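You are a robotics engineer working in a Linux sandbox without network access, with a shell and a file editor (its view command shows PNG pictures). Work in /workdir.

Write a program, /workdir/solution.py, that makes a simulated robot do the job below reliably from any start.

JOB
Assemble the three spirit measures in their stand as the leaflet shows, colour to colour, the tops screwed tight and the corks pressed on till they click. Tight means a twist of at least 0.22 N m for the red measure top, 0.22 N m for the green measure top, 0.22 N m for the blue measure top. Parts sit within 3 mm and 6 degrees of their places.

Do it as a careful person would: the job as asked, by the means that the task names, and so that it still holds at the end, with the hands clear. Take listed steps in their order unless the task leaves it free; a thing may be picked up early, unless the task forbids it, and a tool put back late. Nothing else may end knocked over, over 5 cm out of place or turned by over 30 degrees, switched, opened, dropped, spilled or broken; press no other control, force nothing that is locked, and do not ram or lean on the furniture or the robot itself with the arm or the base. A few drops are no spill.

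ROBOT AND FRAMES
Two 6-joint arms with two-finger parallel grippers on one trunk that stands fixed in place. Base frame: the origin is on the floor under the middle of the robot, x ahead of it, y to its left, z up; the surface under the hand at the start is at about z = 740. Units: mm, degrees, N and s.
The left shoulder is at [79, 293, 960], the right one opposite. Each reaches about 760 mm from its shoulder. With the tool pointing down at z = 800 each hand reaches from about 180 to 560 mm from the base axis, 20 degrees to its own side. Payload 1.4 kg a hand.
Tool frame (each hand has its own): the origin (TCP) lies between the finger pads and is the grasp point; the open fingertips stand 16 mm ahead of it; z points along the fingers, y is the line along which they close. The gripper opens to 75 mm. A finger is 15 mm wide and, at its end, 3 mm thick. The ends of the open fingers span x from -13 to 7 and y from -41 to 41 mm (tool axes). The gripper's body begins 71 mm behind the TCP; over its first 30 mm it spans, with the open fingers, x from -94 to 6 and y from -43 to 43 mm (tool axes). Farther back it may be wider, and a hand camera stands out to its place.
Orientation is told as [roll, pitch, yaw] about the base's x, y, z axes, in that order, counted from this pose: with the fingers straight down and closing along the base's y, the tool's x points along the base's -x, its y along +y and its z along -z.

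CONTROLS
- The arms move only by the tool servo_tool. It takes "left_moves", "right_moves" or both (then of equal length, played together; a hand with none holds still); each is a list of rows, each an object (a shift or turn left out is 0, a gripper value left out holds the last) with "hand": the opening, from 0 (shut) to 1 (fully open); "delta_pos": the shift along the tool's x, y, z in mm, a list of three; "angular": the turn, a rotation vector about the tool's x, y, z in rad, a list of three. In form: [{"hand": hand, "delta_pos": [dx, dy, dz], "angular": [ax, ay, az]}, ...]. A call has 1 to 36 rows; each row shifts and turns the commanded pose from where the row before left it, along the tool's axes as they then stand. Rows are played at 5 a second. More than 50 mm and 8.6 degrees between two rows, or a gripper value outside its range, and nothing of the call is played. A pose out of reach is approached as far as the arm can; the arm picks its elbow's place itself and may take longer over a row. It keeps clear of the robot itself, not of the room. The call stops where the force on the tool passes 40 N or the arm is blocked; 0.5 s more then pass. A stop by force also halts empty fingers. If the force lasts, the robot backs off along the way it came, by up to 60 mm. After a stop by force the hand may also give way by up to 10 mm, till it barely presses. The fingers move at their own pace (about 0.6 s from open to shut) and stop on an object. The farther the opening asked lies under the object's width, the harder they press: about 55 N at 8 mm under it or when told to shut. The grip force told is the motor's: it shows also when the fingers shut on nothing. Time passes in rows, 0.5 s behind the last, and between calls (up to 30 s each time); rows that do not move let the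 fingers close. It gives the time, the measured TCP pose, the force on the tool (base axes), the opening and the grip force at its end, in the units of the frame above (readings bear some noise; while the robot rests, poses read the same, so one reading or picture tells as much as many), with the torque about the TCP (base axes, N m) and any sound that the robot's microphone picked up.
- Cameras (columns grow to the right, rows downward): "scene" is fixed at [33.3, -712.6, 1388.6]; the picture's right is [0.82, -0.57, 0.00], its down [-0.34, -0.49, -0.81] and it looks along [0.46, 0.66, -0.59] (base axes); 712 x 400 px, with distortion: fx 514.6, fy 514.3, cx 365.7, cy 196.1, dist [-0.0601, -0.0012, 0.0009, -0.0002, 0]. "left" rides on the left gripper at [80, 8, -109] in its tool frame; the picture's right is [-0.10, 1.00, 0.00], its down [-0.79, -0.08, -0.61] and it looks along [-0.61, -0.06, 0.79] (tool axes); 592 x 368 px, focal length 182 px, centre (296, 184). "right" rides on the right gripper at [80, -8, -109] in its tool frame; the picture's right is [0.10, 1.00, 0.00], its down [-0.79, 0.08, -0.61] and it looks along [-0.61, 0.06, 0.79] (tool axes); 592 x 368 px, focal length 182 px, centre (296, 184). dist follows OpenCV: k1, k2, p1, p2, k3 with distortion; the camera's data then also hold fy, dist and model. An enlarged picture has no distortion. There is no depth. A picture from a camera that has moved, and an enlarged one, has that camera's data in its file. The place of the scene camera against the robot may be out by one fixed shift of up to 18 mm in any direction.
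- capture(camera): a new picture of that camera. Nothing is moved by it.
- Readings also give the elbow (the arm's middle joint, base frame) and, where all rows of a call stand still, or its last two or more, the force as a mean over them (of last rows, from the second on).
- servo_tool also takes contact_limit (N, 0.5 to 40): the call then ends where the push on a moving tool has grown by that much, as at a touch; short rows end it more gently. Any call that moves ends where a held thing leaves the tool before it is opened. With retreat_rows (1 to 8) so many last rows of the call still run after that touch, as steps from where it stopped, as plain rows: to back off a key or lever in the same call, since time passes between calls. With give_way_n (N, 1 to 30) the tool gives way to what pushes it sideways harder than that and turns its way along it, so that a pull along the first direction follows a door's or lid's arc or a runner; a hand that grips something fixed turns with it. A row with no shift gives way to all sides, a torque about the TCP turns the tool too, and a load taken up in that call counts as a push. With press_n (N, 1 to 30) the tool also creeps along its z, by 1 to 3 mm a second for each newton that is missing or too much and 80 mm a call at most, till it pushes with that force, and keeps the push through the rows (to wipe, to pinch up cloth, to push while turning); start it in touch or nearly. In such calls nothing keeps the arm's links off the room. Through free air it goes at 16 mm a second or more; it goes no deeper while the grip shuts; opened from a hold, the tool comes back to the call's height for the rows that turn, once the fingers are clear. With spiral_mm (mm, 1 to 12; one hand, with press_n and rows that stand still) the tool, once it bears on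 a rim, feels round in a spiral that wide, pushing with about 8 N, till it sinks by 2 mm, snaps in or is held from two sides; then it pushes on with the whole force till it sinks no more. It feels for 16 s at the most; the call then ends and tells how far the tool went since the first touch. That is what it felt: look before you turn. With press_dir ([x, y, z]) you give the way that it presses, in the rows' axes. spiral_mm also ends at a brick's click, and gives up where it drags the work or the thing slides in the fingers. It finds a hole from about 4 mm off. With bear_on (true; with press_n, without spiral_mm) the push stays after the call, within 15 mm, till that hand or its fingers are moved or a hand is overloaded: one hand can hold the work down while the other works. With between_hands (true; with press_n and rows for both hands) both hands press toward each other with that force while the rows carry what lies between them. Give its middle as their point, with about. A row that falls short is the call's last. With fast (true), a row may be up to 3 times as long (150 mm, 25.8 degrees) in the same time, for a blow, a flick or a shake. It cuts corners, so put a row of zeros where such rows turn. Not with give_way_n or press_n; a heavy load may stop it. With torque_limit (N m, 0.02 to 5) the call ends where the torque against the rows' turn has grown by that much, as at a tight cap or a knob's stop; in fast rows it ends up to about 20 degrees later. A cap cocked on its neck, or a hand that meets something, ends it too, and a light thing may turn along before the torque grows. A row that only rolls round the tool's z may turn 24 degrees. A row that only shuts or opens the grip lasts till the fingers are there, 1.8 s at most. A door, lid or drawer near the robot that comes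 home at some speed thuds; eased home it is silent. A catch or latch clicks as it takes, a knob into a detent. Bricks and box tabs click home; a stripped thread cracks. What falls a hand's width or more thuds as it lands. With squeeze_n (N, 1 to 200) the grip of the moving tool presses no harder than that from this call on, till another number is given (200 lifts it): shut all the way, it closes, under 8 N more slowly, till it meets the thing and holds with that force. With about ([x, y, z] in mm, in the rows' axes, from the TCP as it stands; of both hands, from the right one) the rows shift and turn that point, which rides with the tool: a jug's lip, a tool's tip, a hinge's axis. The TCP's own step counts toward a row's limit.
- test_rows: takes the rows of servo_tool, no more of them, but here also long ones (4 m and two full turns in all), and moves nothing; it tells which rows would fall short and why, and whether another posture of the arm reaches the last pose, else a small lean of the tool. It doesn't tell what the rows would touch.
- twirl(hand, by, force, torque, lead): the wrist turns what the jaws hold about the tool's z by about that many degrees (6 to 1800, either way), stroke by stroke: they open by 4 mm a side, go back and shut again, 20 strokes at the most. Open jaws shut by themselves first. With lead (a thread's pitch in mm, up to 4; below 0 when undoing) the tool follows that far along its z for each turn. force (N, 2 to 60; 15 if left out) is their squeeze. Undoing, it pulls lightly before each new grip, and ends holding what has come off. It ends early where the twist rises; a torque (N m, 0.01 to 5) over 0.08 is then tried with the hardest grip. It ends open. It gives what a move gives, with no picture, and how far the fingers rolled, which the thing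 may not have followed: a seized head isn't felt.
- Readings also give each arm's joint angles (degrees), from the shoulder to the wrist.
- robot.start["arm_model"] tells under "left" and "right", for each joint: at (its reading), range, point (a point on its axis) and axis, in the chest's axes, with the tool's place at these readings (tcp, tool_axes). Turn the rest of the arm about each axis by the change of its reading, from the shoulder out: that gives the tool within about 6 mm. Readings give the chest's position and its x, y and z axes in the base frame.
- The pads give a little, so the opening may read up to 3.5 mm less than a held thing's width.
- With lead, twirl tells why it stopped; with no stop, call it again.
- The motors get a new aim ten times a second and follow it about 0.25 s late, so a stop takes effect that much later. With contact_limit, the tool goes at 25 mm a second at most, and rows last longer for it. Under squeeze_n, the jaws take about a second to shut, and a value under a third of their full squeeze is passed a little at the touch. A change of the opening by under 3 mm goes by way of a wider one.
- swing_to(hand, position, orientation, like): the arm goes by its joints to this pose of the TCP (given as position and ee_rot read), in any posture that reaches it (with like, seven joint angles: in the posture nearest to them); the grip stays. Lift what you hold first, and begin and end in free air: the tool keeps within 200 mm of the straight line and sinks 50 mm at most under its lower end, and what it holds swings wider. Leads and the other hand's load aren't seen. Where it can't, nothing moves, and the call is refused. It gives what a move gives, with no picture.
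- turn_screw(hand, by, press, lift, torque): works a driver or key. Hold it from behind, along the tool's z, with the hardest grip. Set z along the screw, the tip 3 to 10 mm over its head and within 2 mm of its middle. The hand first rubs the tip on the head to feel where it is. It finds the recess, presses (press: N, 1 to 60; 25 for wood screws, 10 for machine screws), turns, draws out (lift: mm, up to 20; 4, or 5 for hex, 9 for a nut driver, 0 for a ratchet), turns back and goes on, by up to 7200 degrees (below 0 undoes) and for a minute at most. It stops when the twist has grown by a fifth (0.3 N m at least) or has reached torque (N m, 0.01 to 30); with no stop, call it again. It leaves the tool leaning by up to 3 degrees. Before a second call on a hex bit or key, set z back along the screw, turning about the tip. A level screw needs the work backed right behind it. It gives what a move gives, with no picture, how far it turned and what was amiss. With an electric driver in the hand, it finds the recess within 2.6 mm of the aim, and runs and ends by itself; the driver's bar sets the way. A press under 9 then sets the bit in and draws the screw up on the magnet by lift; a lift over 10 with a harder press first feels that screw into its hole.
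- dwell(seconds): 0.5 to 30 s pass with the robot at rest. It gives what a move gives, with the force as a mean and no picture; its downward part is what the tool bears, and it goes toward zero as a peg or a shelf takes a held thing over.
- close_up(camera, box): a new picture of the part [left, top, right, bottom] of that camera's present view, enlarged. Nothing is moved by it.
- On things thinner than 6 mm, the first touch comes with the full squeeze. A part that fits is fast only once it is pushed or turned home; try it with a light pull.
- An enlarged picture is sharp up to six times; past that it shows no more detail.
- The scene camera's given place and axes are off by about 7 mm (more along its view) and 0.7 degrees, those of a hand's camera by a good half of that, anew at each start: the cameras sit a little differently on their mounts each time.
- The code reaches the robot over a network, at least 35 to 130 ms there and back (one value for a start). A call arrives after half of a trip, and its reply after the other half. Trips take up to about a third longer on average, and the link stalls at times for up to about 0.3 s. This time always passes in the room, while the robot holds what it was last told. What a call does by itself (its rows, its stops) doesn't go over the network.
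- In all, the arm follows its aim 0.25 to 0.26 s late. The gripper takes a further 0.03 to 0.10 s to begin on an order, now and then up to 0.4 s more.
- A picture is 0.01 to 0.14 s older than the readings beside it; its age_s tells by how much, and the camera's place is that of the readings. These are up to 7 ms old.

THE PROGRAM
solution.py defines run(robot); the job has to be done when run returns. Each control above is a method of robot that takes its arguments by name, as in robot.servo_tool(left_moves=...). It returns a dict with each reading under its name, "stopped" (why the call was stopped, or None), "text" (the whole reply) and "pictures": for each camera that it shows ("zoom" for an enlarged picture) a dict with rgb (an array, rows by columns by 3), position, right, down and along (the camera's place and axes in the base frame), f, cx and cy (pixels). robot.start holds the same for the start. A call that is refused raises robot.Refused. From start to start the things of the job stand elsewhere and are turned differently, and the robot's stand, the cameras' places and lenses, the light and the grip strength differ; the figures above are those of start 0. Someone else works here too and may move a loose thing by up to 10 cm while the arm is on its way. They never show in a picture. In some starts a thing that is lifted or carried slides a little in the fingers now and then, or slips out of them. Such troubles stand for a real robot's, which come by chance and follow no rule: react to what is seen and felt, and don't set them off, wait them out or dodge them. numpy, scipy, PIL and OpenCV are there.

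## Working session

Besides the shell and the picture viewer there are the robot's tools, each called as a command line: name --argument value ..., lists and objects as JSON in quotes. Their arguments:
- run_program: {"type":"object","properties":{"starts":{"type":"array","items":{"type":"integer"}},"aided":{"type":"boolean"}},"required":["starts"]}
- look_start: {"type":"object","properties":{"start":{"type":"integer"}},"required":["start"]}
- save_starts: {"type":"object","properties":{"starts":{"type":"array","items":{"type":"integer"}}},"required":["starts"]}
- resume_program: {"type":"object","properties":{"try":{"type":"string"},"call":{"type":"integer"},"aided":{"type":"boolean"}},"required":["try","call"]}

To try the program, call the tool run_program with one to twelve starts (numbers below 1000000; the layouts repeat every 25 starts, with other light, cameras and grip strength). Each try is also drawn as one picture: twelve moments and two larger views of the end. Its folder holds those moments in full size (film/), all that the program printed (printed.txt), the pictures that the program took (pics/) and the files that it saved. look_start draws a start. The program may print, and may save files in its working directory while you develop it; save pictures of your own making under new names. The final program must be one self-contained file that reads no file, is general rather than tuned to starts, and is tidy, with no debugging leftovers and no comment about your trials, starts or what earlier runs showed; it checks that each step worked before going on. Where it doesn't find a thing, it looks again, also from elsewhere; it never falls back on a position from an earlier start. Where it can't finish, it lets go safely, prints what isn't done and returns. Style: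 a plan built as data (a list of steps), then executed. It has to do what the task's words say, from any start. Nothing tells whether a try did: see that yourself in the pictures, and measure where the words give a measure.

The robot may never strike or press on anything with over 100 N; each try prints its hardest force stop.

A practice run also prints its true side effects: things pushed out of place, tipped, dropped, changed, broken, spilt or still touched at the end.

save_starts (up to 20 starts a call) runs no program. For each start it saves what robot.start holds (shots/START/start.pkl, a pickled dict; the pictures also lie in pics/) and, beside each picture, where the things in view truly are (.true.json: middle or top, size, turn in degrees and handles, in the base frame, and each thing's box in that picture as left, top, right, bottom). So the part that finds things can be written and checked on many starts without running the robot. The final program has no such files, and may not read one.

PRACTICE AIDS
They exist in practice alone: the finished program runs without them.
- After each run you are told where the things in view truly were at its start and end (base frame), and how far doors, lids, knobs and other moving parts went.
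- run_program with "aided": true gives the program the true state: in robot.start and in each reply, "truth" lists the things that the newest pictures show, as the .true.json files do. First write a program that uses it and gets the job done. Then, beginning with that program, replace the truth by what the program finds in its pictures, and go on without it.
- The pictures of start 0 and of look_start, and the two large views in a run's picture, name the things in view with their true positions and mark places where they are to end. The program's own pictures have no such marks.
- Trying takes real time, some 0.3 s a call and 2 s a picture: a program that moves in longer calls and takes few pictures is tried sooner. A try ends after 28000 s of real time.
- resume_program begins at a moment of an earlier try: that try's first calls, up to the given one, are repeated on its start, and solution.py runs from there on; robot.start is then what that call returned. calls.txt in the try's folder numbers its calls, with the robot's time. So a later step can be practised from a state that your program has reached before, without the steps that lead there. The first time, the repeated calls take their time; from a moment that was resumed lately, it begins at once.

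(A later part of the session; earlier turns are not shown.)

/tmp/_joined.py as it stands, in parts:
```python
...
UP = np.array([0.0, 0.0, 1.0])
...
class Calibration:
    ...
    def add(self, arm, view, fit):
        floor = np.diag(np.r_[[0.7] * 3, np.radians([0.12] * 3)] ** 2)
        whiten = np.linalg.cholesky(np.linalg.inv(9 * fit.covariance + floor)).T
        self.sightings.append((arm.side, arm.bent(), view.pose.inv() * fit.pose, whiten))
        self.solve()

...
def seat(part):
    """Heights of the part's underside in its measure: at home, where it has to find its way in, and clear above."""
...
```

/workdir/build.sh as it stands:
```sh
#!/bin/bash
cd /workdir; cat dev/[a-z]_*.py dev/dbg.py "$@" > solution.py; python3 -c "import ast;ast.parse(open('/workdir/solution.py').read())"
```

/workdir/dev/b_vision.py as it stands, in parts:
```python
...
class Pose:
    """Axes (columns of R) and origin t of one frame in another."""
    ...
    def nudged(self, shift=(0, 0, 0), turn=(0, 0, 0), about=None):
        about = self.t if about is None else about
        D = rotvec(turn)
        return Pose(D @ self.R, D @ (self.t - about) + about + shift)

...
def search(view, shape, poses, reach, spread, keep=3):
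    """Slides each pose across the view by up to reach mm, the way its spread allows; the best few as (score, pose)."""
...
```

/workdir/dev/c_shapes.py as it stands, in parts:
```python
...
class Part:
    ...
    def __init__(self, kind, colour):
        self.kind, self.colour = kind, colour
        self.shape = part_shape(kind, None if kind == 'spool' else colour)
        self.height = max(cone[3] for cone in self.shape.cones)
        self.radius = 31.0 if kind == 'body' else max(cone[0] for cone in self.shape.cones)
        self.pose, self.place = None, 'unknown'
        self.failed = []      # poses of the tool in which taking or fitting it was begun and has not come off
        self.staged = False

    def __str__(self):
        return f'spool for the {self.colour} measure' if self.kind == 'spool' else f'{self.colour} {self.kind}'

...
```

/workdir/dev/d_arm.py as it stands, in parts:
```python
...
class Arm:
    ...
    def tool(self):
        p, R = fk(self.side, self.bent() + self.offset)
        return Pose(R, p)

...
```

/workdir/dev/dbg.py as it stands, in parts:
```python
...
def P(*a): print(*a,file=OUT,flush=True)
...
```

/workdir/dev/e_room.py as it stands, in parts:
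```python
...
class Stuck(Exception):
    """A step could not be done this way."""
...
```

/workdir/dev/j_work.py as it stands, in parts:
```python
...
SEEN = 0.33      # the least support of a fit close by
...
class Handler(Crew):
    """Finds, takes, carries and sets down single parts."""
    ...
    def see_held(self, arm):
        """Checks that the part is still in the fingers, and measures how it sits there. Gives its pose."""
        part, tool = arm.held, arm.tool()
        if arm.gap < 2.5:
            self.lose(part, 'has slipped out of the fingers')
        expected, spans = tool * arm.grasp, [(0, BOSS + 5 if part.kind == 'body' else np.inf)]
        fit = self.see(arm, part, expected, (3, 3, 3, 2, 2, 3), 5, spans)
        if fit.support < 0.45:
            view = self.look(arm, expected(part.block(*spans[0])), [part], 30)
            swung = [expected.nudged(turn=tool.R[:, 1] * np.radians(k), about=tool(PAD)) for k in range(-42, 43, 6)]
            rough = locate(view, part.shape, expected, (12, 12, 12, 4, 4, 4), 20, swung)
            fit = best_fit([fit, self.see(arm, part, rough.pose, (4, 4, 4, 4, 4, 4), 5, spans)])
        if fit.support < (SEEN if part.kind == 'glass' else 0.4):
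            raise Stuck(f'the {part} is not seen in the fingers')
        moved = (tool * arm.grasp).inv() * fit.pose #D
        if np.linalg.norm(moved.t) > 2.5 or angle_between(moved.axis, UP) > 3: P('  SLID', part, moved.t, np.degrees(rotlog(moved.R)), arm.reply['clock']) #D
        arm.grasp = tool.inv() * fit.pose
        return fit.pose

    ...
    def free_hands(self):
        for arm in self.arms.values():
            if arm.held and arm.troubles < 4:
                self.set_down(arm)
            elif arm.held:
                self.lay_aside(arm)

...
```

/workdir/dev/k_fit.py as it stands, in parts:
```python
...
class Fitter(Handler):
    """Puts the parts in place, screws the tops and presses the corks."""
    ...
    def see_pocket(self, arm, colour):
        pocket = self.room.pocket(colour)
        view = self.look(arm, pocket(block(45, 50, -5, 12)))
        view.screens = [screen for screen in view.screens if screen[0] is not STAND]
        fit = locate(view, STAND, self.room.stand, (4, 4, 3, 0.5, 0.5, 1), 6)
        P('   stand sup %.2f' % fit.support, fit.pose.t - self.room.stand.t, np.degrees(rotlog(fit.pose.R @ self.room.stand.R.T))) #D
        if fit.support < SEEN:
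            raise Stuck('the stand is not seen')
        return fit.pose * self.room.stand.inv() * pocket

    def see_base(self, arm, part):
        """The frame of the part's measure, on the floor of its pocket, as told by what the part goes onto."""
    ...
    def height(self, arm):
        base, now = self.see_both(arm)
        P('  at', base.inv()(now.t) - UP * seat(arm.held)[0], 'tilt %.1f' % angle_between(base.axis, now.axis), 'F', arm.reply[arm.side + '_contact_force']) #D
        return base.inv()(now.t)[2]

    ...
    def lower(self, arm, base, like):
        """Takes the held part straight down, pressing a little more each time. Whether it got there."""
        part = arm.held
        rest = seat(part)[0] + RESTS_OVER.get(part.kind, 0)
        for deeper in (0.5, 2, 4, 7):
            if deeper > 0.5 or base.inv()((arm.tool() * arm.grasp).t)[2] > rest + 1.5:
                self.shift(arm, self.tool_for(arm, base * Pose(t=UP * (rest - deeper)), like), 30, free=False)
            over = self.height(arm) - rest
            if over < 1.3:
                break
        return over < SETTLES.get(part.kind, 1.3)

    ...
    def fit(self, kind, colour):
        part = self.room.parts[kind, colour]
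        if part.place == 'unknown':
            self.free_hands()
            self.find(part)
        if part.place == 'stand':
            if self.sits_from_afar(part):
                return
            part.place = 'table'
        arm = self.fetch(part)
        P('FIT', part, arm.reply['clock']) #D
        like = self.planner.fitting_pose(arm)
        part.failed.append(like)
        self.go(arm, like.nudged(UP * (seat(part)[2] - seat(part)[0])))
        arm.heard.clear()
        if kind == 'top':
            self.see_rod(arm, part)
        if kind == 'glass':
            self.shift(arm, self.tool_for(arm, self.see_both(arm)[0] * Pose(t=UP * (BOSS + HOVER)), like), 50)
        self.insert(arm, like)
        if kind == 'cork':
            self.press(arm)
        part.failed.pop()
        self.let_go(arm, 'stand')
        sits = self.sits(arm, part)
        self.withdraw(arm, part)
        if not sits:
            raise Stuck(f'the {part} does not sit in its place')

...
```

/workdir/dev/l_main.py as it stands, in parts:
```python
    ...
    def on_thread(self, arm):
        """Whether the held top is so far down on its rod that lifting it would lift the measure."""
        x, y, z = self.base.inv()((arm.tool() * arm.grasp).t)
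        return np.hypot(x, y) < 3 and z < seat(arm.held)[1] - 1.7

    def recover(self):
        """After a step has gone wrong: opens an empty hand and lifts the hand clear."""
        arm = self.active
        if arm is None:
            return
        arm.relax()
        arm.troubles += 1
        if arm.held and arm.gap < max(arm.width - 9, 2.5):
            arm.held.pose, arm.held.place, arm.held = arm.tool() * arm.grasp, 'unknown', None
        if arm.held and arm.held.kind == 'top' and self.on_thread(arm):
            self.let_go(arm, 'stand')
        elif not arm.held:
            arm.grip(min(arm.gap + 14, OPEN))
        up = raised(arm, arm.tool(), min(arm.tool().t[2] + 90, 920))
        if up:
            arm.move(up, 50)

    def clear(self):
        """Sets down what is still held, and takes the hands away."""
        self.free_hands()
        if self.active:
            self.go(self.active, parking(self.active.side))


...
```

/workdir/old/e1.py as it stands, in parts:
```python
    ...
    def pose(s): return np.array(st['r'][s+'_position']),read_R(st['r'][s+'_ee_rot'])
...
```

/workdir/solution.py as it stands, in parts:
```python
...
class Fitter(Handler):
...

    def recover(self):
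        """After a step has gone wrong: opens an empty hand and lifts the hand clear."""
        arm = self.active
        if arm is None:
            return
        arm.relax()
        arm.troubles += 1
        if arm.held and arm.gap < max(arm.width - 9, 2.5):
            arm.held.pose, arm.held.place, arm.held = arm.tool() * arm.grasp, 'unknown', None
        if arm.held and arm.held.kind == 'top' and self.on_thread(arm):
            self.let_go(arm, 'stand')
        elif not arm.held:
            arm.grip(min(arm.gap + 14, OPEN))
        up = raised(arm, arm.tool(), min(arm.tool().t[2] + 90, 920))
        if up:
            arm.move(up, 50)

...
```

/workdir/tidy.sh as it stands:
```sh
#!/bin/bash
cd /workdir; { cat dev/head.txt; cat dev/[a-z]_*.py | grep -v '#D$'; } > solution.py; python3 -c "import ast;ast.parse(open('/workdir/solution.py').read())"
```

```bash
cd /workdir; grep -n "def seat" -A14 dev/*.py; grep -n "LEAST_SUPPORT =" -A2 dev/*.py; head -5 runs/033_start58/calls.txt; grep -n -i "snap\|heard" runs/033_start58/calls.txt | head; 
python3 - <<'E'
import glob,re,numpy as np
res={}
for f in sorted(glob.glob('runs/0[23]*_start*/out.txt')):
    L=open(f).read().split('\n')
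    stage=None
    for i,l in enumerate(L):
        if l.startswith('FIT') : stage='fit' if 'cork' in l else ('top' if ' top' in l else None)
        if l.startswith('SCREW') : stage=None
        if l.startswith('CHECKPOINT'): stage='inspect' if 'inspect' in l else None
        m=re.match(r'\s+see (\w+) (cork|top) sup ([\d.]+)',l)
        if m and stage:
            nxt=[x for x in L[i+1:i+4] if re.match(r'\s+(at|align|SITS)',x)]
            tag=nxt[0].split()[0] if nxt else '?'
            if tag=='at':
                z=float(re.search(r'\[(.*?)\]',nxt[0]).group(1).split()[2]); tag+=' low' if z<8 else ' high'
            res.setdefault((stage,m.group(2),tag),[]).append(float(m.group(3)))
for k,v in sorted(res.items()): print(k,len(v),np.percentile(v,[0,2,10,50,90]).round(2))
E
grep -h "does not click\|NOT DOWN" runs/0[23]*/out.txt | sort | uniq -c; grep -h -B3 -A3 HEARD runs/031_start26/out.txt | cut -c1-200 | head -60
```

```text
dev/h_plan.py:69:def seat(part):
dev/h_plan.py-70-    """Heights of the part's underside in its measure: at home, where it has to find its way in, and clear above."""
dev/h_plan.py-71-    h = GLASS[part.colour]
dev/h_plan.py-72-    tip = h + ROD_OVER
dev/h_plan.py-73-    return {'body': (0, RIM - FLOOR, RIM - FLOOR + HOVER), 'spool': (BOSS, tip, tip + HOVER),
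dev/h_plan.py-74-            'glass': (CUP, BOSS, tip + HOVER), 'top': (CUP + h, tip, tip + 2 * HOVER),
dev/h_plan.py-75-            'cork': (CUP + h + DISC, CUP + h + 34, CUP + h + 34 + HOVER)}[part.kind]
dev/h_plan.py-76-
dev/h_plan.py-77-
dev/h_plan.py-78-def merit(arm, R, t, lift, balls, obstacles, least_slack=4.0):
dev/h_plan.py-79-    """How well the arm can stand at these tool poses and rise from them; below zero it cannot."""
dev/h_plan.py-80-    q, slack = ik(arm.side, t, R)
dev/h_plan.py-81-    score = 0.6 * np.minimum(np.minimum(slack - least_slack, ik(arm.side, t + UP * lift, R)[1] - 4), 26)
dev/h_plan.py-82-    good = np.flatnonzero(score > 0)
dev/h_plan.py-83-    for height in np.linspace(0, lift, int(lift / 30) + 2):
dev/g_survey.py:7:LEAST_SUPPORT = {'body': 0.42, 'spool': 0.5, 'glass': 0.36, 'top': 0.45, 'cork': 0.45}
dev/g_survey.py-8-BEYOND_DOUBT = 0.16      # with so much more support, one picture is enough
dev/g_survey.py-9-
1 1.3 s swing_to
2 2.5 s swing_to
3 7.2 s servo_tool
4 8.1 s swing_to
5 8.2 s close_up
('fit', 'cork', 'SITS') 56 [0.5  0.51 0.59 0.71 0.8 ]
('fit', 'cork', 'align') 194 [0.47 0.5  0.64 0.72 0.79]
('fit', 'cork', 'at high') 59 [0.51 0.55 0.62 0.7  0.76]
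('fit', 'cork', 'at low') 69 [0.45 0.47 0.52 0.68 0.75]
('fit', 'top', 'SITS') 56 [0.47 0.5  0.63 0.72 0.84]
('fit', 'top', 'align') 194 [0.42 0.46 0.54 0.64 0.74]
('fit', 'top', 'at high') 59 [0.35 0.42 0.53 0.63 0.75]
('fit', 'top', 'at low') 69 [0.39 0.4  0.56 0.69 0.81]
('inspect', 'cork', 'SITS') 56 [0.58 0.59 0.64 0.7  0.73]
('inspect', 'top', 'SITS') 56 [0.46 0.46 0.5  0.56 0.62]
('top', 'top', 'SITS') 55 [0.58 0.59 0.63 0.74 0.82]
('top', 'top', 'align') 214 [0.56 0.58 0.6  0.73 0.82]
('top', 'top', 'at low') 113 [0.56 0.58 0.62 0.75 0.82]
      2   NOT DOWN
  at [ 0.05 -0.14  3.35] tilt 0.1 F [2.5, 2.2, 0.4]
  press 3 lag [-0.08  0.84  0.22  1.88 -0.08 -0.12] F [-0.2, 0.8, 1.0] T [0.02, -0.04, 0.04] gap 24.1 gf 26.7  
  press 5 lag [-0.09  1.67  0.66  3.36 -0.07 -0.03] F [1.8, 1.2, 3.3] T [0.01, -0.08, 0.0] gap 24.1 gf 27.1  
HEARD snap 2303.5
  press 7 lag [-0.04  2.36  1.21  4.66 -0.03 -0.05] F [-0.3, 0.3, 3.4] T [0.05, -0.08, 0.0] gap 24.1 gf 27.1  {'heard': 'snap'}
   see red cork sup 0.66 471 [ 2.33  1.9  -0.59] [ 0.34 -0.47 -0.  ]
   see red top sup 0.87 161 [0.94 1.41 0.45] [-0.07  0.29 -0.  ]
--
  at [-0.05  0.39  1.56] tilt 0.3 F [4.6, 1.5, -0.3]
  press 3 lag [ 0.06  0.91  0.43  1.23 -0.   -0.18] F [0.0, 1.3, 1.7] T [0.0, 0.03, -0.02] gap 24.1 gf 25.5  
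  press 5 lag [-0.    1.64  0.88  2.06 -0.07 -0.08] F [0.7, 0.5, 3.1] T [0.01, -0.05, 0.01] gap 24.1 gf 25.9  
HEARD snap 2450.8
  press 7 lag [ 0.05  2.34  1.22  2.97 -0.17 -0.08] F [0.8, 0.9, 4.0] T [-0.07, -0.02, 0.01] gap 24.1 gf 25.7  {'heard': 'snap'}
   see green cork sup 0.78 373 [ 0.71  0.51 -0.23] [-0.18  0.02  0.  ]
   see green top sup 0.71 153 [-0.76 -0.13 -0.66] [ 0.06  0.44 -0.  ]
--
  at [ 0.15 -0.29  2.98] tilt 0.3 F [5.0, 0.8, 0.1]
  press 3 lag [-0.01  0.74  0.31  1.3  -0.   -0.  ] F [0.7, -0.1, 1.4] T [0.03, -0.06, -0.02] gap 24.5 gf 27.0  
  press 5 lag [-0.03  1.4   0.79  1.93 -0.01  0.01] F [-0.4, 0.9, 2.8] T [-0.02, -0.05, -0.01] gap 24.5 gf 27.5  
HEARD snap 2500.4
  press 7 lag [-0.05  2.    1.2   2.78  0.01  0.01] F [-0.9, 0.2, 3.3] T [0.03, -0.13, -0.03] gap 24.5 gf 27.0  {'heard': 'snap'}
   see blue cork sup 0.82 350 [ 1.82  0.35 -0.2 ] [ 0.38 -0.49 -0.  ]
   see blue top sup 0.71 155 [-0.23 -0.13 -0.24] [-0.08  0.24  0.  ]
```

```bash
cd /workdir; grep -h HEARD runs/0*/out.txt | awk '{$NF=""; print}' | sort | uniq -c; for f in runs/0[23]*/out.txt; do awk -v f=$f '/^FIT|^PICK|^SCREW/{last=$1" "$2" "$3} /HEARD snap/{print last}' $f; done | awk '{print $1,$3}' | sort | uniq -c; grep -B12 "NOT DOWN" runs/0[23]*/out.txt | grep "DIP\|NOT"; grep -n "heard\|rod_offset" dev/*.py
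```

```text
     94 HEARD snap 
     32 HEARD thud 
     56 FIT cork
runs/029_start26/out.txt:  NOT DOWN
runs/031_start26/out.txt:  NOT DOWN
dev/d_arm.py:79:        self.hand, self.heard = 1.0, []
dev/d_arm.py:91:        self.heard += [reply['heard']] if reply.get('heard') else []
dev/d_arm.py:92:        if reply.get('heard'): P('HEARD', reply['heard'], reply['clock']) #D
dev/dbg.py:37:    return 'lag %s F %s T %s gap %.1f gf %.1f %s %s'%(np.degrees(arm.aim-arm.q),r[s+'_contact_force'],r[s+'_wrist_torque'],arm.gap,r[s+'_grasp_force'],r['stopped'] or '',{k:v for k,v in r.items() if 'sound' in k or 'heard' in k} or '')
dev/k_fit.py:19:        self.rod_offset = np.zeros(3)        # of the rod's tip from the axis of the glass round it
dev/k_fit.py:45:        return fit.pose.nudged(self.rod_offset * (part.kind == 'top')) * Pose(t=-UP * seat(under)[0])
dev/k_fit.py:49:        self.rod_offset = np.zeros(3)
dev/k_fit.py:56:            self.rod_offset = fit.pose.t - expected.t
dev/k_fit.py:136:            if 'snap' not in arm.heard:
dev/k_fit.py:140:        if 'snap' not in arm.heard and self.height(arm) > seat(arm.held)[0] + 0.7:
dev/k_fit.py:169:        arm.heard.clear()
```

```bash
cd /workdir; cp -r dev old/dev_final1; python3 - <<'E'
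import re
def sub(f,a,b):
    s=open(f).read(); assert s.count(a)==1,(f,a,s.count(a)); open(f,'w').write(s.replace(a,b))
sub('dev/d_arm.py',"        self.hand, self.heard = 1.0, []\n","        self.hand = 1.0\n")
sub('dev/d_arm.py',"        self.heard += [reply['heard']] if reply.get('heard') else []\n",
"        if self.held and self.held.kind == 'cork' and 'snap' in (reply.get('heard') or ''):\n            self.held.clicked = True\n")
sub('dev/c_shapes.py',"        self.staged = False\n\n","        self.staged = False\n        self.clicked = False  # a cork that has clicked is fast: lifting it would lift the whole measure\n\n")
sub('dev/j_work.py',"(SEEN if part.kind == 'glass' else 0.4)","(SEEN if part.kind in ('glass', 'cork') else 0.4)")
f='dev/k_fit.py'
sub(f,"        self.rod_offset = np.zeros(3)        # of the rod's tip from the axis of the glass round it\n",
      "        self.rod_offsets = {}                # of each rod's tip from the axis of the glass round it\n")
sub(f,"""        if fit.support < SEEN:
            raise Stuck(f'the {under} is not seen in its place')
        return fit.pose.nudged(self.rod_offset * (part.kind == 'top')) * Pose(t=-UP * seat(under)[0])
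""","""        if fit.support < SEEN and part.kind == 'cork':      # the cork hides much of the top, so the glass has to tell
            return self.see_base(arm, under)
        if fit.support < SEEN:
            raise Stuck(f'the {under} is not seen in its place')
        return fit.pose.nudged(self.rod_offsets.get(part, 0.0)) * Pose(t=-UP * seat(under)[0])
""")
sub(f,"        self.rod_offset = np.zeros(3)\n        expected","        self.rod_offsets.pop(top, None)\n        expected")
sub(f,"            self.rod_offset = fit.pose.t - expected.t\n","            self.rod_offsets[top] = fit.pose.t - expected.t\n")
sub(f,"""            over = self.height(arm) - rest
            if over < 1.3:
""","""            if part.kind == 'cork':      # hard to see against its top; the click will tell
                return True
            over = self.height(arm) - rest
            if over < 1.3:
""")
sub(f,"            if 'snap' not in arm.heard:\n","            if not arm.held.clicked:\n")
sub(f,"        if 'snap' not in arm.heard and self.height","        if not arm.held.clicked and self.height")
sub(f,"        arm.heard.clear()\n","")
sub(f,"""        part = self.room.parts[kind, colour]
        if part.place == 'unknown':
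            self.free_hands()
""","""        part = self.room.parts[kind, colour]
        if part.clicked:
            return
        if part.place == 'unknown':
            self.free_hands()
""")
sub(f,"""        if arm.held and arm.gap < max(arm.width - 9, 2.5):
            arm.held.pose, arm.held.place, arm.held = arm.tool() * arm.grasp, 'unknown', None
        if arm.held and arm.held.kind == 'top' and self.on_thread(arm):
""","""        if arm.held and not arm.held.clicked and arm.gap < max(arm.width - 9, 2.5):
            arm.held.pose, arm.held.place, arm.held = arm.tool() * arm.grasp, 'unknown', None
        if arm.held and (arm.held.clicked or arm.held.kind == 'top' and self.on_thread(arm)):
""")
sub(f,'"""After a step has gone wrong: opens an empty hand and lifts the hand clear."""','"""After a step has gone wrong: lets go of a part that is fast, opens an empty hand, and lifts the hand clear."""')
E
diff -r old/dev_final1 dev; cat dev/head.txt; cat lint.py | head -40; cat stress.py stress2.py
```

```text
diff -r old/dev_final1/c_shapes.py dev/c_shapes.py
112a113
>         self.clicked = False  # a cork that has clicked is fast: lifting it would lift the whole measure
diff -r old/dev_final1/d_arm.py dev/d_arm.py
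79c79
<         self.hand, self.heard = 1.0, []
---
>         self.hand = 1.0
91c91,92
<         self.heard += [reply['heard']] if reply.get('heard') else []
---
>         if self.held and self.held.kind == 'cork' and 'snap' in (reply.get('heard') or ''):
>             self.held.clicked = True
diff -r old/dev_final1/j_work.py dev/j_work.py
53c53
<         if fit.support < (SEEN if part.kind == 'glass' else 0.4):
---
>         if fit.support < (SEEN if part.kind in ('glass', 'cork') else 0.4):
diff -r old/dev_final1/k_fit.py dev/k_fit.py
19c19
<         self.rod_offset = np.zeros(3)        # of the rod's tip from the axis of the glass round it
---
>         self.rod_offsets = {}                # of each rod's tip from the axis of the glass round it
42a43,44
>         if fit.support < SEEN and part.kind == 'cork':      # the cork hides much of the top, so the glass has to tell
>             return self.see_base(arm, under)
45c47
<         return fit.pose.nudged(self.rod_offset * (part.kind == 'top')) * Pose(t=-UP * seat(under)[0])
---
>         return fit.pose.nudged(self.rod_offsets.get(part, 0.0)) * Pose(t=-UP * seat(under)[0])
49c51
<         self.rod_offset = np.zeros(3)
---
>         self.rod_offsets.pop(top, None)
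56c58
<             self.rod_offset = fit.pose.t - expected.t
---
>             self.rod_offsets[top] = fit.pose.t - expected.t
126a129,130
>             if part.kind == 'cork':      # hard to see against its top; the click will tell
>                 return True
136c140
<             if 'snap' not in arm.heard:
---
>             if not arm.held.clicked:
140c144
<         if 'snap' not in arm.heard and self.height(arm) > seat(arm.held)[0] + 0.7:
---
>         if not arm.held.clicked and self.height(arm) > seat(arm.held)[0] + 0.7:
156a161,162
>         if part.clicked:
>             return
169d174
<         arm.heard.clear()
"""Assembles the three spirit measures in their stand: body, spool, glass, top and cork, colour to colour.

The hands' cameras find the stand and the parts by fitting their edges, and the arms are calibrated against the stand.
The job is a list of steps (see plan); each step checks its result in pictures and is tried again if it went wrong.
Lengths are in mm; angles are in radians, but for leans, headings and other values that are named as degrees.
"""
import dis,builtins,ast,sys,os,re
src=open('/workdir/solution.py').read(); os.chdir('/tmp'); g={}
co=compile(src,'s','exec'); exec(co,g)
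def walk(c):
    for i in dis.get_instructions(c):
        if i.opname=='LOAD_GLOBAL' and i.argval not in g and not hasattr(builtins,i.argval): print('undefined',i.argval,c.co_name)
    for k in c.co_consts:
        if hasattr(k,'co_code'): walk(k)
walk(co)
t=ast.parse(src); defs={n.name for n in ast.walk(t) if isinstance(n,(ast.FunctionDef,ast.ClassDef))}
stores={n.attr for n in ast.walk(t) if isinstance(n,ast.Attribute) and isinstance(n.ctx,ast.Store)}
for n in ast.walk(t):
    if isinstance(n,ast.Attribute) and isinstance(n.value,ast.Name) and n.value.id in('self','arm','job','part','move','hold','top') and n.attr not in defs|stores: print('attr?',n.value.id,n.attr,n.lineno)
for d in list(defs)+[k for k in g if k.isupper()]:
    if len(re.findall(r'\b'+d+r'\b',src))<2 and not d.startswith('__'): print('unused',d)

# stress harness: lets parts fall on purpose while they are carried
_go = Crew.go
RNG = None
def go_dropping(self, arm, goal, gap=None):
    global RNG, DROPS
    if RNG is None:
        RNG = np.random.default_rng(int(abs(self.robot.start['left_position'][0] * 1000 + self.robot.start['right_position'][1] * 77)))
        DROPS = {(k, COLOURS[RNG.integers(3)]) for k in KINDS}
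    part = arm.held
    if not (part and (part.kind, part.colour) in DROPS and self.active is arm):
        return _go(self, arm, goal, gap)
    DROPS.remove((part.kind, part.colour))
    path = route(arm, goal, self.room.obstacles())
    k = int(min(RNG.integers(7, 14), len(path) - 1))
    play = arm.play
    opened = min((arm.gap + 12) / OPEN, 1)
    arm.play = lambda aims, hands=None, **o: play(aims, [0.0] * (len(aims) - 2) + [opened] * 2, **o)
    arm.follow(path[:k], rest=0)
    del arm.play
    arm.hand = opened; arm.wait(3); arm.grip(0)
    P('TEST DROP', part, (arm.tool() * arm.grasp).t, arm.reply['clock'])
    r = self.robot.capture(camera='scene')
    for t in r.get('truth', []):
        if t['tilt'] > 3 or np.linalg.norm(np.array(t['centre'][:2]) - (arm.tool() * arm.grasp).t[:2]) < 70: P('    TRUTH', t['name'], t['centre'], t['yaw'], t['tilt'])
    raise Stuck('test drop')
Crew.go = go_dropping

# stress harness: lets parts fall on purpose over their seats, and tries the last resort
TESTS = {}
def tests(job):
    if not TESTS:
        rng = np.random.default_rng(int(abs(job.robot.start['left_position'][0] * 1000 + job.robot.start['right_position'][1] * 77)))
        for k, how in zip(rng.permutation(KINDS), ('aligned', 'aligned', 'hover', 'aside', 'carry')):
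            TESTS[str(k), COLOURS[rng.integers(3)]] = how
        TESTS['seed'] = rng
        P('TESTS', TESTS)
    return TESTS
def report(job, arm, part, how):
    P('TEST DROP', how, part, (arm.tool() * arm.grasp).t, arm.reply['clock'])
    r = job.robot.capture(camera='scene')
    for t in r.get('truth', []):
        if part.kind in t['name'] and (part.kind in ('glass', 'spool') or part.colour in t['name']): P('    TRUTH', t['name'], t['centre'], t['yaw'], t['tilt'])
    raise Stuck('test drop')
def fall(job, arm, how):
    part = arm.held
    del TESTS[part.kind, part.colour]
    if how == 'aside':
        arm.troubles = 4
        raise Stuck('test of the last resort')
    arm.grip(arm.gap + 10); arm.wait(3)
    arm.held, part.pose, part.place = None, arm.tool() * arm.grasp, 'unknown'
    report(job, arm, part, how)
_line_up = Fitter.line_up
def line_up_dropping(self, arm, like, bias):
    how = tests(self).get((arm.held.kind, arm.held.colour))
    if how in ('hover', 'aside'): fall(self, arm, how)
    base = _line_up(self, arm, like, bias)
    if how == 'aligned': fall(self, arm, how)
    return base
Fitter.line_up = line_up_dropping
_go = Crew.go
def go_dropping(self, arm, goal, gap=None):
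    part = arm.held
    if not (part and tests(self).get((part.kind, part.colour)) == 'carry' and self.active is arm):
        return _go(self, arm, goal, gap)
    del TESTS[part.kind, part.colour]
    path = route(arm, goal, self.room.obstacles())
    k = int(min(TESTS['seed'].integers(9, 14), len(path) - 1))
    play = arm.play
    opened = min((arm.gap + 12) / OPEN, 1)
    arm.play = lambda aims, hands=None, **o: play(aims, [0.0] * (len(aims) - 2) + [opened] * 2, **o)
    arm.follow(path[:k], rest=0)
    del arm.play
    arm.hand = opened; arm.wait(3); arm.grip(0)
    report(self, arm, part, 'carry')
Crew.go = go_droppingTraceback (most recent call last):
  File "<stdin>", line 42, in <module>
  File "<stdin>", line 3, in sub
AssertionError: ('dev/k_fit.py', "        if arm.held and arm.gap < max(arm.width - 9, 2.5):\n            arm.held.pose, arm.held.place, arm.held = arm.tool() * arm.grasp, 'unknown', None\n        if arm.held and arm.held.kind == 'top' and self.on_thread(arm):\n", 0)
```

```bash
cd /workdir; grep -n "def recover" dev/*.py; python3 - <<'E'
import glob
f=[f for f in glob.glob('dev/[a-z]_*.py') if 'def recover' in open(f).read()][0]
def sub(f,a,b):
    s=open(f).read(); assert s.count(a)==1,(f,a,s.count(a)); open(f,'w').write(s.replace(a,b))
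sub(f,"""        if arm.held and arm.gap < max(arm.width - 9, 2.5):
""","""        if arm.held and not arm.held.clicked and arm.gap < max(arm.width - 9, 2.5):
""")
sub(f,"        if arm.held and arm.held.kind == 'top' and self.on_thread(arm):\n","        if arm.held and (arm.held.clicked or arm.held.kind == 'top' and self.on_thread(arm)):\n")
sub(f,'"""After a step has gone wrong: opens an empty hand and lifts the hand clear."""','"""After a step has gone wrong: lets go of a part that is fast, opens an empty hand, and lifts the hand clear."""')
E
grep -n "def recover" -B6 -A18 dev/*.py; tail -5 dev/k_fit.py; ./tidy.sh; python3 lint.py; diff old/final1.py solution.py | wc -l; awk 'length>135' solution.py
```

```text
dev/l_main.py:13:    def recover(self):
dev/l_main.py-7-
dev/l_main.py-8-    def on_thread(self, arm):
dev/l_main.py-9-        """Whether the held top is so far down on its rod that lifting it would lift the measure."""
dev/l_main.py-10-        x, y, z = self.base.inv()((arm.tool() * arm.grasp).t)
dev/l_main.py-11-        return np.hypot(x, y) < 3 and z < seat(arm.held)[1] - 1.7
dev/l_main.py-12-
dev/l_main.py:13:    def recover(self):
dev/l_main.py-14-        """After a step has gone wrong: lets go of a part that is fast, opens an empty hand, and lifts the hand clear."""
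dev/l_main.py-15-        arm = self.active
dev/l_main.py-16-        if arm is None:
dev/l_main.py-17-            return
dev/l_main.py-18-        arm.relax()
dev/l_main.py-19-        arm.troubles += 1
dev/l_main.py-20-        if arm.held and not arm.held.clicked and arm.gap < max(arm.width - 9, 2.5):
dev/l_main.py-21-            arm.held.pose, arm.held.place, arm.held = arm.tool() * arm.grasp, 'unknown', None
dev/l_main.py-22-        if arm.held and (arm.held.clicked or arm.held.kind == 'top' and self.on_thread(arm)):
dev/l_main.py-23-            self.let_go(arm, 'stand')
dev/l_main.py-24-        elif not arm.held:
dev/l_main.py-25-            arm.grip(min(arm.gap + 14, OPEN))
dev/l_main.py-26-        up = raised(arm, arm.tool(), min(arm.tool().t[2] + 90, 920))
dev/l_main.py-27-        if up:
dev/l_main.py-28-            arm.move(up, 50)
dev/l_main.py-29-
dev/l_main.py-30-    def clear(self):
dev/l_main.py-31-        """Sets down what is still held, and takes the hands away."""
        P('  TIGHT', twists, 'gap %.2f' % gap) #D
        self.withdraw(arm, top)
        if gap > 1.2:
            raise Stuck(f'the {top} has jammed before it was down')
        print(f'The {top} is screwed down with {max(twists):.2f} N m.')
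62
```

```bash
cd /workdir; cat > stress4.py <<'E'

# stress harness: troubles with corks
ONCE = set()
_see = Handler.see
def see_blind(self, arm, part, *a, **k):
    fit = _see(self, arm, part, *a, **k)
    if part.kind == 'top' and part.colour == 'green' and arm.held and arm.held.kind == 'cork':
        P('   TEST blind', fit.pose.t - UP * seat(part)[0]); fit.support = 0.2
    return fit
Handler.see = see_blind
_base = Fitter.see_base
def base_told(self, arm, part):
    base = _base(self, arm, part)
    if part.kind == 'cork' and part.colour == 'green': P('   TEST base', base.t)
    return base
Fitter.see_base = base_told
_press = Fitter.press
def press_troubled(self, arm):
    colour = arm.held.colour
    if colour == 'blue' and colour not in ONCE:
        ONCE.add(colour); P('TEST before press, clicked', arm.held.clicked)
        raise Stuck('test before the press')
    _press(self, arm)
    if colour == 'green' and colour not in ONCE:
        ONCE.add(colour); P('TEST after press, clicked', arm.held.clicked)
        raise Stuck('test after the press')
Fitter.press = press_troubled
E
./build.sh stress4.py; python3 lint.py
```

```text
undefined STATE run
undefined STATE run
```

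run_program --starts '[58,33,41]'

```text
start 58: the program ran to its end; ended at 2561 s after 1610 calls; force stops 0; side effects: none; picture: runs/034_start58/film.png
truly, at the start (base frame, mm): red measure body middle [697.0, 389.0, 781.0], turned -118.0 degrees; valve spool middle [652.0, 69.0, 750.0], turned 151.0 degrees; short sight glass middle [473.0, 217.0, 758.0], turned 91.0 degrees; green measure body middle [320.0, 464.0, 788.0], turned -86.0 degrees; valve spool middle [394.0, 339.0, 750.0], turned -83.0 degrees; medium sight glass middle [413.0, 400.0, 764.0], turned -151.0 degrees; blue measure body middle [487.0, 319.0, 797.0], turned -41.0 degrees; valve spool middle [447.0, 25.0, 750.0], turned 172.0 degrees; tall sight glass middle [325.0, 129.0, 774.0], turned -58.0 degrees; red measure top middle [613.0, -188.0, 757.0], turned -47.0 degrees; red collared cork middle [424.0, 134.0, 754.0], turned -101.0 degrees; green measure top middle [484.0, -367.0, 757.0], turned 13.0 degrees; green collared cork middle [384.0, -190.0, 754.0], turned -95.0 degrees; blue measure top middle [449.0, -72.0, 757.0], turned -28.0 degrees; blue collared cork middle [460.0, -266.0, 754.0], turned 170.0 degrees; pink pane middle [424.0, -728.0, 750.0], turned -54.0 degrees
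truly, at the end (base frame, mm): red measure body middle [550.0, 156.0, 789.0], turned -92.0 degrees; valve spool middle [550.0, -34.0, 803.0], turned 100.0 degrees; short sight glass middle [549.0, 156.0, 806.0], turned 89.0 degrees; green measure body middle [550.0, 61.0, 796.0], turned -92.0 degrees; valve spool middle [549.0, 155.0, 803.0], turned -158.0 degrees; medium sight glass middle [551.0, 61.0, 812.0], turned 162.0 degrees; blue measure body middle [550.0, -34.0, 805.0], turned -92.0 degrees; valve spool middle [551.0, 60.0, 803.0], turned -159.0 degrees; tall sight glass middle [551.0, -34.0, 822.0], turned -101.0 degrees; red measure top middle [550.0, 156.0, 841.0], turned 15.0 degrees; red collared cork middle [550.0, 156.0, 852.0], turned -91.0 degrees; green measure top middle [550.0, 61.0, 854.0], turned 51.0 degrees; green collared cork middle [550.0, 61.0, 865.0], turned -71.0 degrees; blue measure top middle [550.0, -34.0, 873.0], turned -29.0 degrees; blue collared cork middle [550.0, -34.0, 884.0], turned 165.0 degrees; pink pane middle [424.0, -728.0, 750.0], turned -54.0 degrees
The red top is screwed down with 0.43 N m.
The green top is screwed down with 0.50 N m.
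The blue top is screwed down with 0.42 N m.
The three measures are assembled.

start 33: the program ran to its end; ended at 2311 s after 1496 calls; force stops 0; side effects: none; picture: runs/034_start33/film.png
truly, at the start (base frame, mm): red measure body middle [697.0, 389.0, 781.0], turned -118.0 degrees; valve spool middle [652.0, 69.0, 750.0], turned 151.0 degrees; short sight glass middle [473.0, 217.0, 758.0], turned 91.0 degrees; green measure body middle [320.0, 464.0, 788.0], turned -86.0 degrees; valve spool middle [394.0, 339.0, 750.0], turned -83.0 degrees; medium sight glass middle [413.0, 400.0, 764.0], turned -151.0 degrees; blue measure body middle [487.0, 319.0, 797.0], turned -41.0 degrees; valve spool middle [447.0, 25.0, 750.0], turned 172.0 degrees; tall sight glass middle [325.0, 129.0, 774.0], turned -58.0 degrees; red measure top middle [613.0, -188.0, 757.0], turned -47.0 degrees; red collared cork middle [424.0, 134.0, 754.0], turned -101.0 degrees; green measure top middle [484.0, -367.0, 757.0], turned 13.0 degrees; green collared cork middle [384.0, -190.0, 754.0], turned -95.0 degrees; blue measure top middle [449.0, -72.0, 757.0], turned -28.0 degrees; blue collared cork middle [460.0, -266.0, 754.0], turned 170.0 degrees; pink pane middle [424.0, -728.0, 750.0], turned -54.0 degrees
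truly, at the end (base frame, mm): red measure body middle [550.0, 156.0, 789.0], turned -91.0 degrees; valve spool middle [550.0, -34.0, 803.0], turned 112.0 degrees; short sight glass middle [549.0, 156.0, 806.0], turned 90.0 degrees; green measure body middle [550.0, 60.0, 796.0], turned -91.0 degrees; valve spool middle [550.0, 156.0, 803.0], turned -159.0 degrees; medium sight glass middle [549.0, 60.0, 812.0], turned 131.0 degrees; blue measure body middle [550.0, -35.0, 805.0], turned -92.0 degrees; valve spool middle [549.0, 60.0, 803.0], turned -157.0 degrees; tall sight glass middle [550.0, -34.0, 822.0], turned -90.0 degrees; red measure top middle [550.0, 156.0, 841.0], turned 22.0 degrees; red collared cork middle [550.0, 156.0, 852.0], turned -91.0 degrees; green measure top middle [550.0, 60.0, 854.0], turned 48.0 degrees; green collared cork middle [550.0, 60.0, 865.0], turned -71.0 degrees; blue measure top middle [550.0, -35.0, 873.0], turned -46.0 degrees; blue collared cork middle [550.0, -35.0, 884.0], turned 165.0 degrees; pink pane middle [424.0, -728.0, 750.0], turned -54.0 degrees
The red top is screwed down with 0.47 N m.
The green top is screwed down with 0.51 N m.
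The blue top is screwed down with 0.49 N m.
The three measures are assembled.

start 41: the program ran to its end; ended at 2170 s after 1451 calls; force stops 0; side effects: none; picture: runs/034_start41/film.png
truly, at the start (base frame, mm): red measure body middle [475.0, 521.0, 781.0], turned 87.0 degrees; valve spool middle [564.0, 334.0, 750.0], turned -32.0 degrees; short sight glass middle [599.0, 247.0, 758.0], turned -43.0 degrees; green measure body middle [498.0, 404.0, 788.0], turned -136.0 degrees; valve spool middle [470.0, 167.0, 750.0], turned 1.0 degrees; medium sight glass middle [640.0, 126.0, 764.0], turned -59.0 degrees; blue measure body middle [401.0, 310.0, 797.0], turned -22.0 degrees; valve spool middle [424.0, 199.0, 750.0], turned 158.0 degrees; tall sight glass middle [338.0, 167.0, 774.0], turned -165.0 degrees; red measure top middle [244.0, -281.0, 757.0], turned -158.0 degrees; red collared cork middle [447.0, -213.0, 754.0], turned 62.0 degrees; green measure top middle [321.0, -76.0, 757.0], turned 54.0 degrees; green collared cork middle [376.0, -446.0, 754.0], turned -155.0 degrees; blue measure top middle [664.0, 4.0, 757.0], turned 84.0 degrees; blue collared cork middle [475.0, 105.0, 754.0], turned 114.0 degrees
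truly, at the end (base frame, mm): red measure body middle [550.0, 106.0, 789.0], turned 89.0 degrees; valve spool middle [550.0, -85.0, 803.0], turned -67.0 degrees; short sight glass middle [550.0, 106.0, 806.0], turned -62.0 degrees; green measure body middle [550.0, 10.0, 796.0], turned -92.0 degrees; valve spool middle [550.0, 10.0, 803.0], turned -9.0 degrees; medium sight glass middle [550.0, 10.0, 812.0], turned -92.0 degrees; blue measure body middle [550.0, -85.0, 805.0], turned -92.0 degrees; valve spool middle [550.0, 106.0, 803.0], turned 139.0 degrees; tall sight glass middle [550.0, -85.0, 822.0], turned 154.0 degrees; red measure top middle [550.0, 106.0, 841.0], turned -109.0 degrees; red collared cork middle [550.0, 106.0, 852.0], turned 79.0 degrees; green measure top middle [550.0, 10.0, 854.0], turned 73.0 degrees; green collared cork middle [550.0, 10.0, 865.0], turned -111.0 degrees; blue measure top middle [550.0, -84.0, 873.0], turned 19.0 degrees; blue collared cork middle [550.0, -84.0, 884.0], turned 104.0 degrees; pink pane middle [424.0, -778.0, 750.0], turned -54.0 degrees
The red top is screwed down with 0.51 N m.
The green top is screwed down with 0.55 N m.
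The blue top is screwed down with 0.45 N m.
The three measures are assembled.
```

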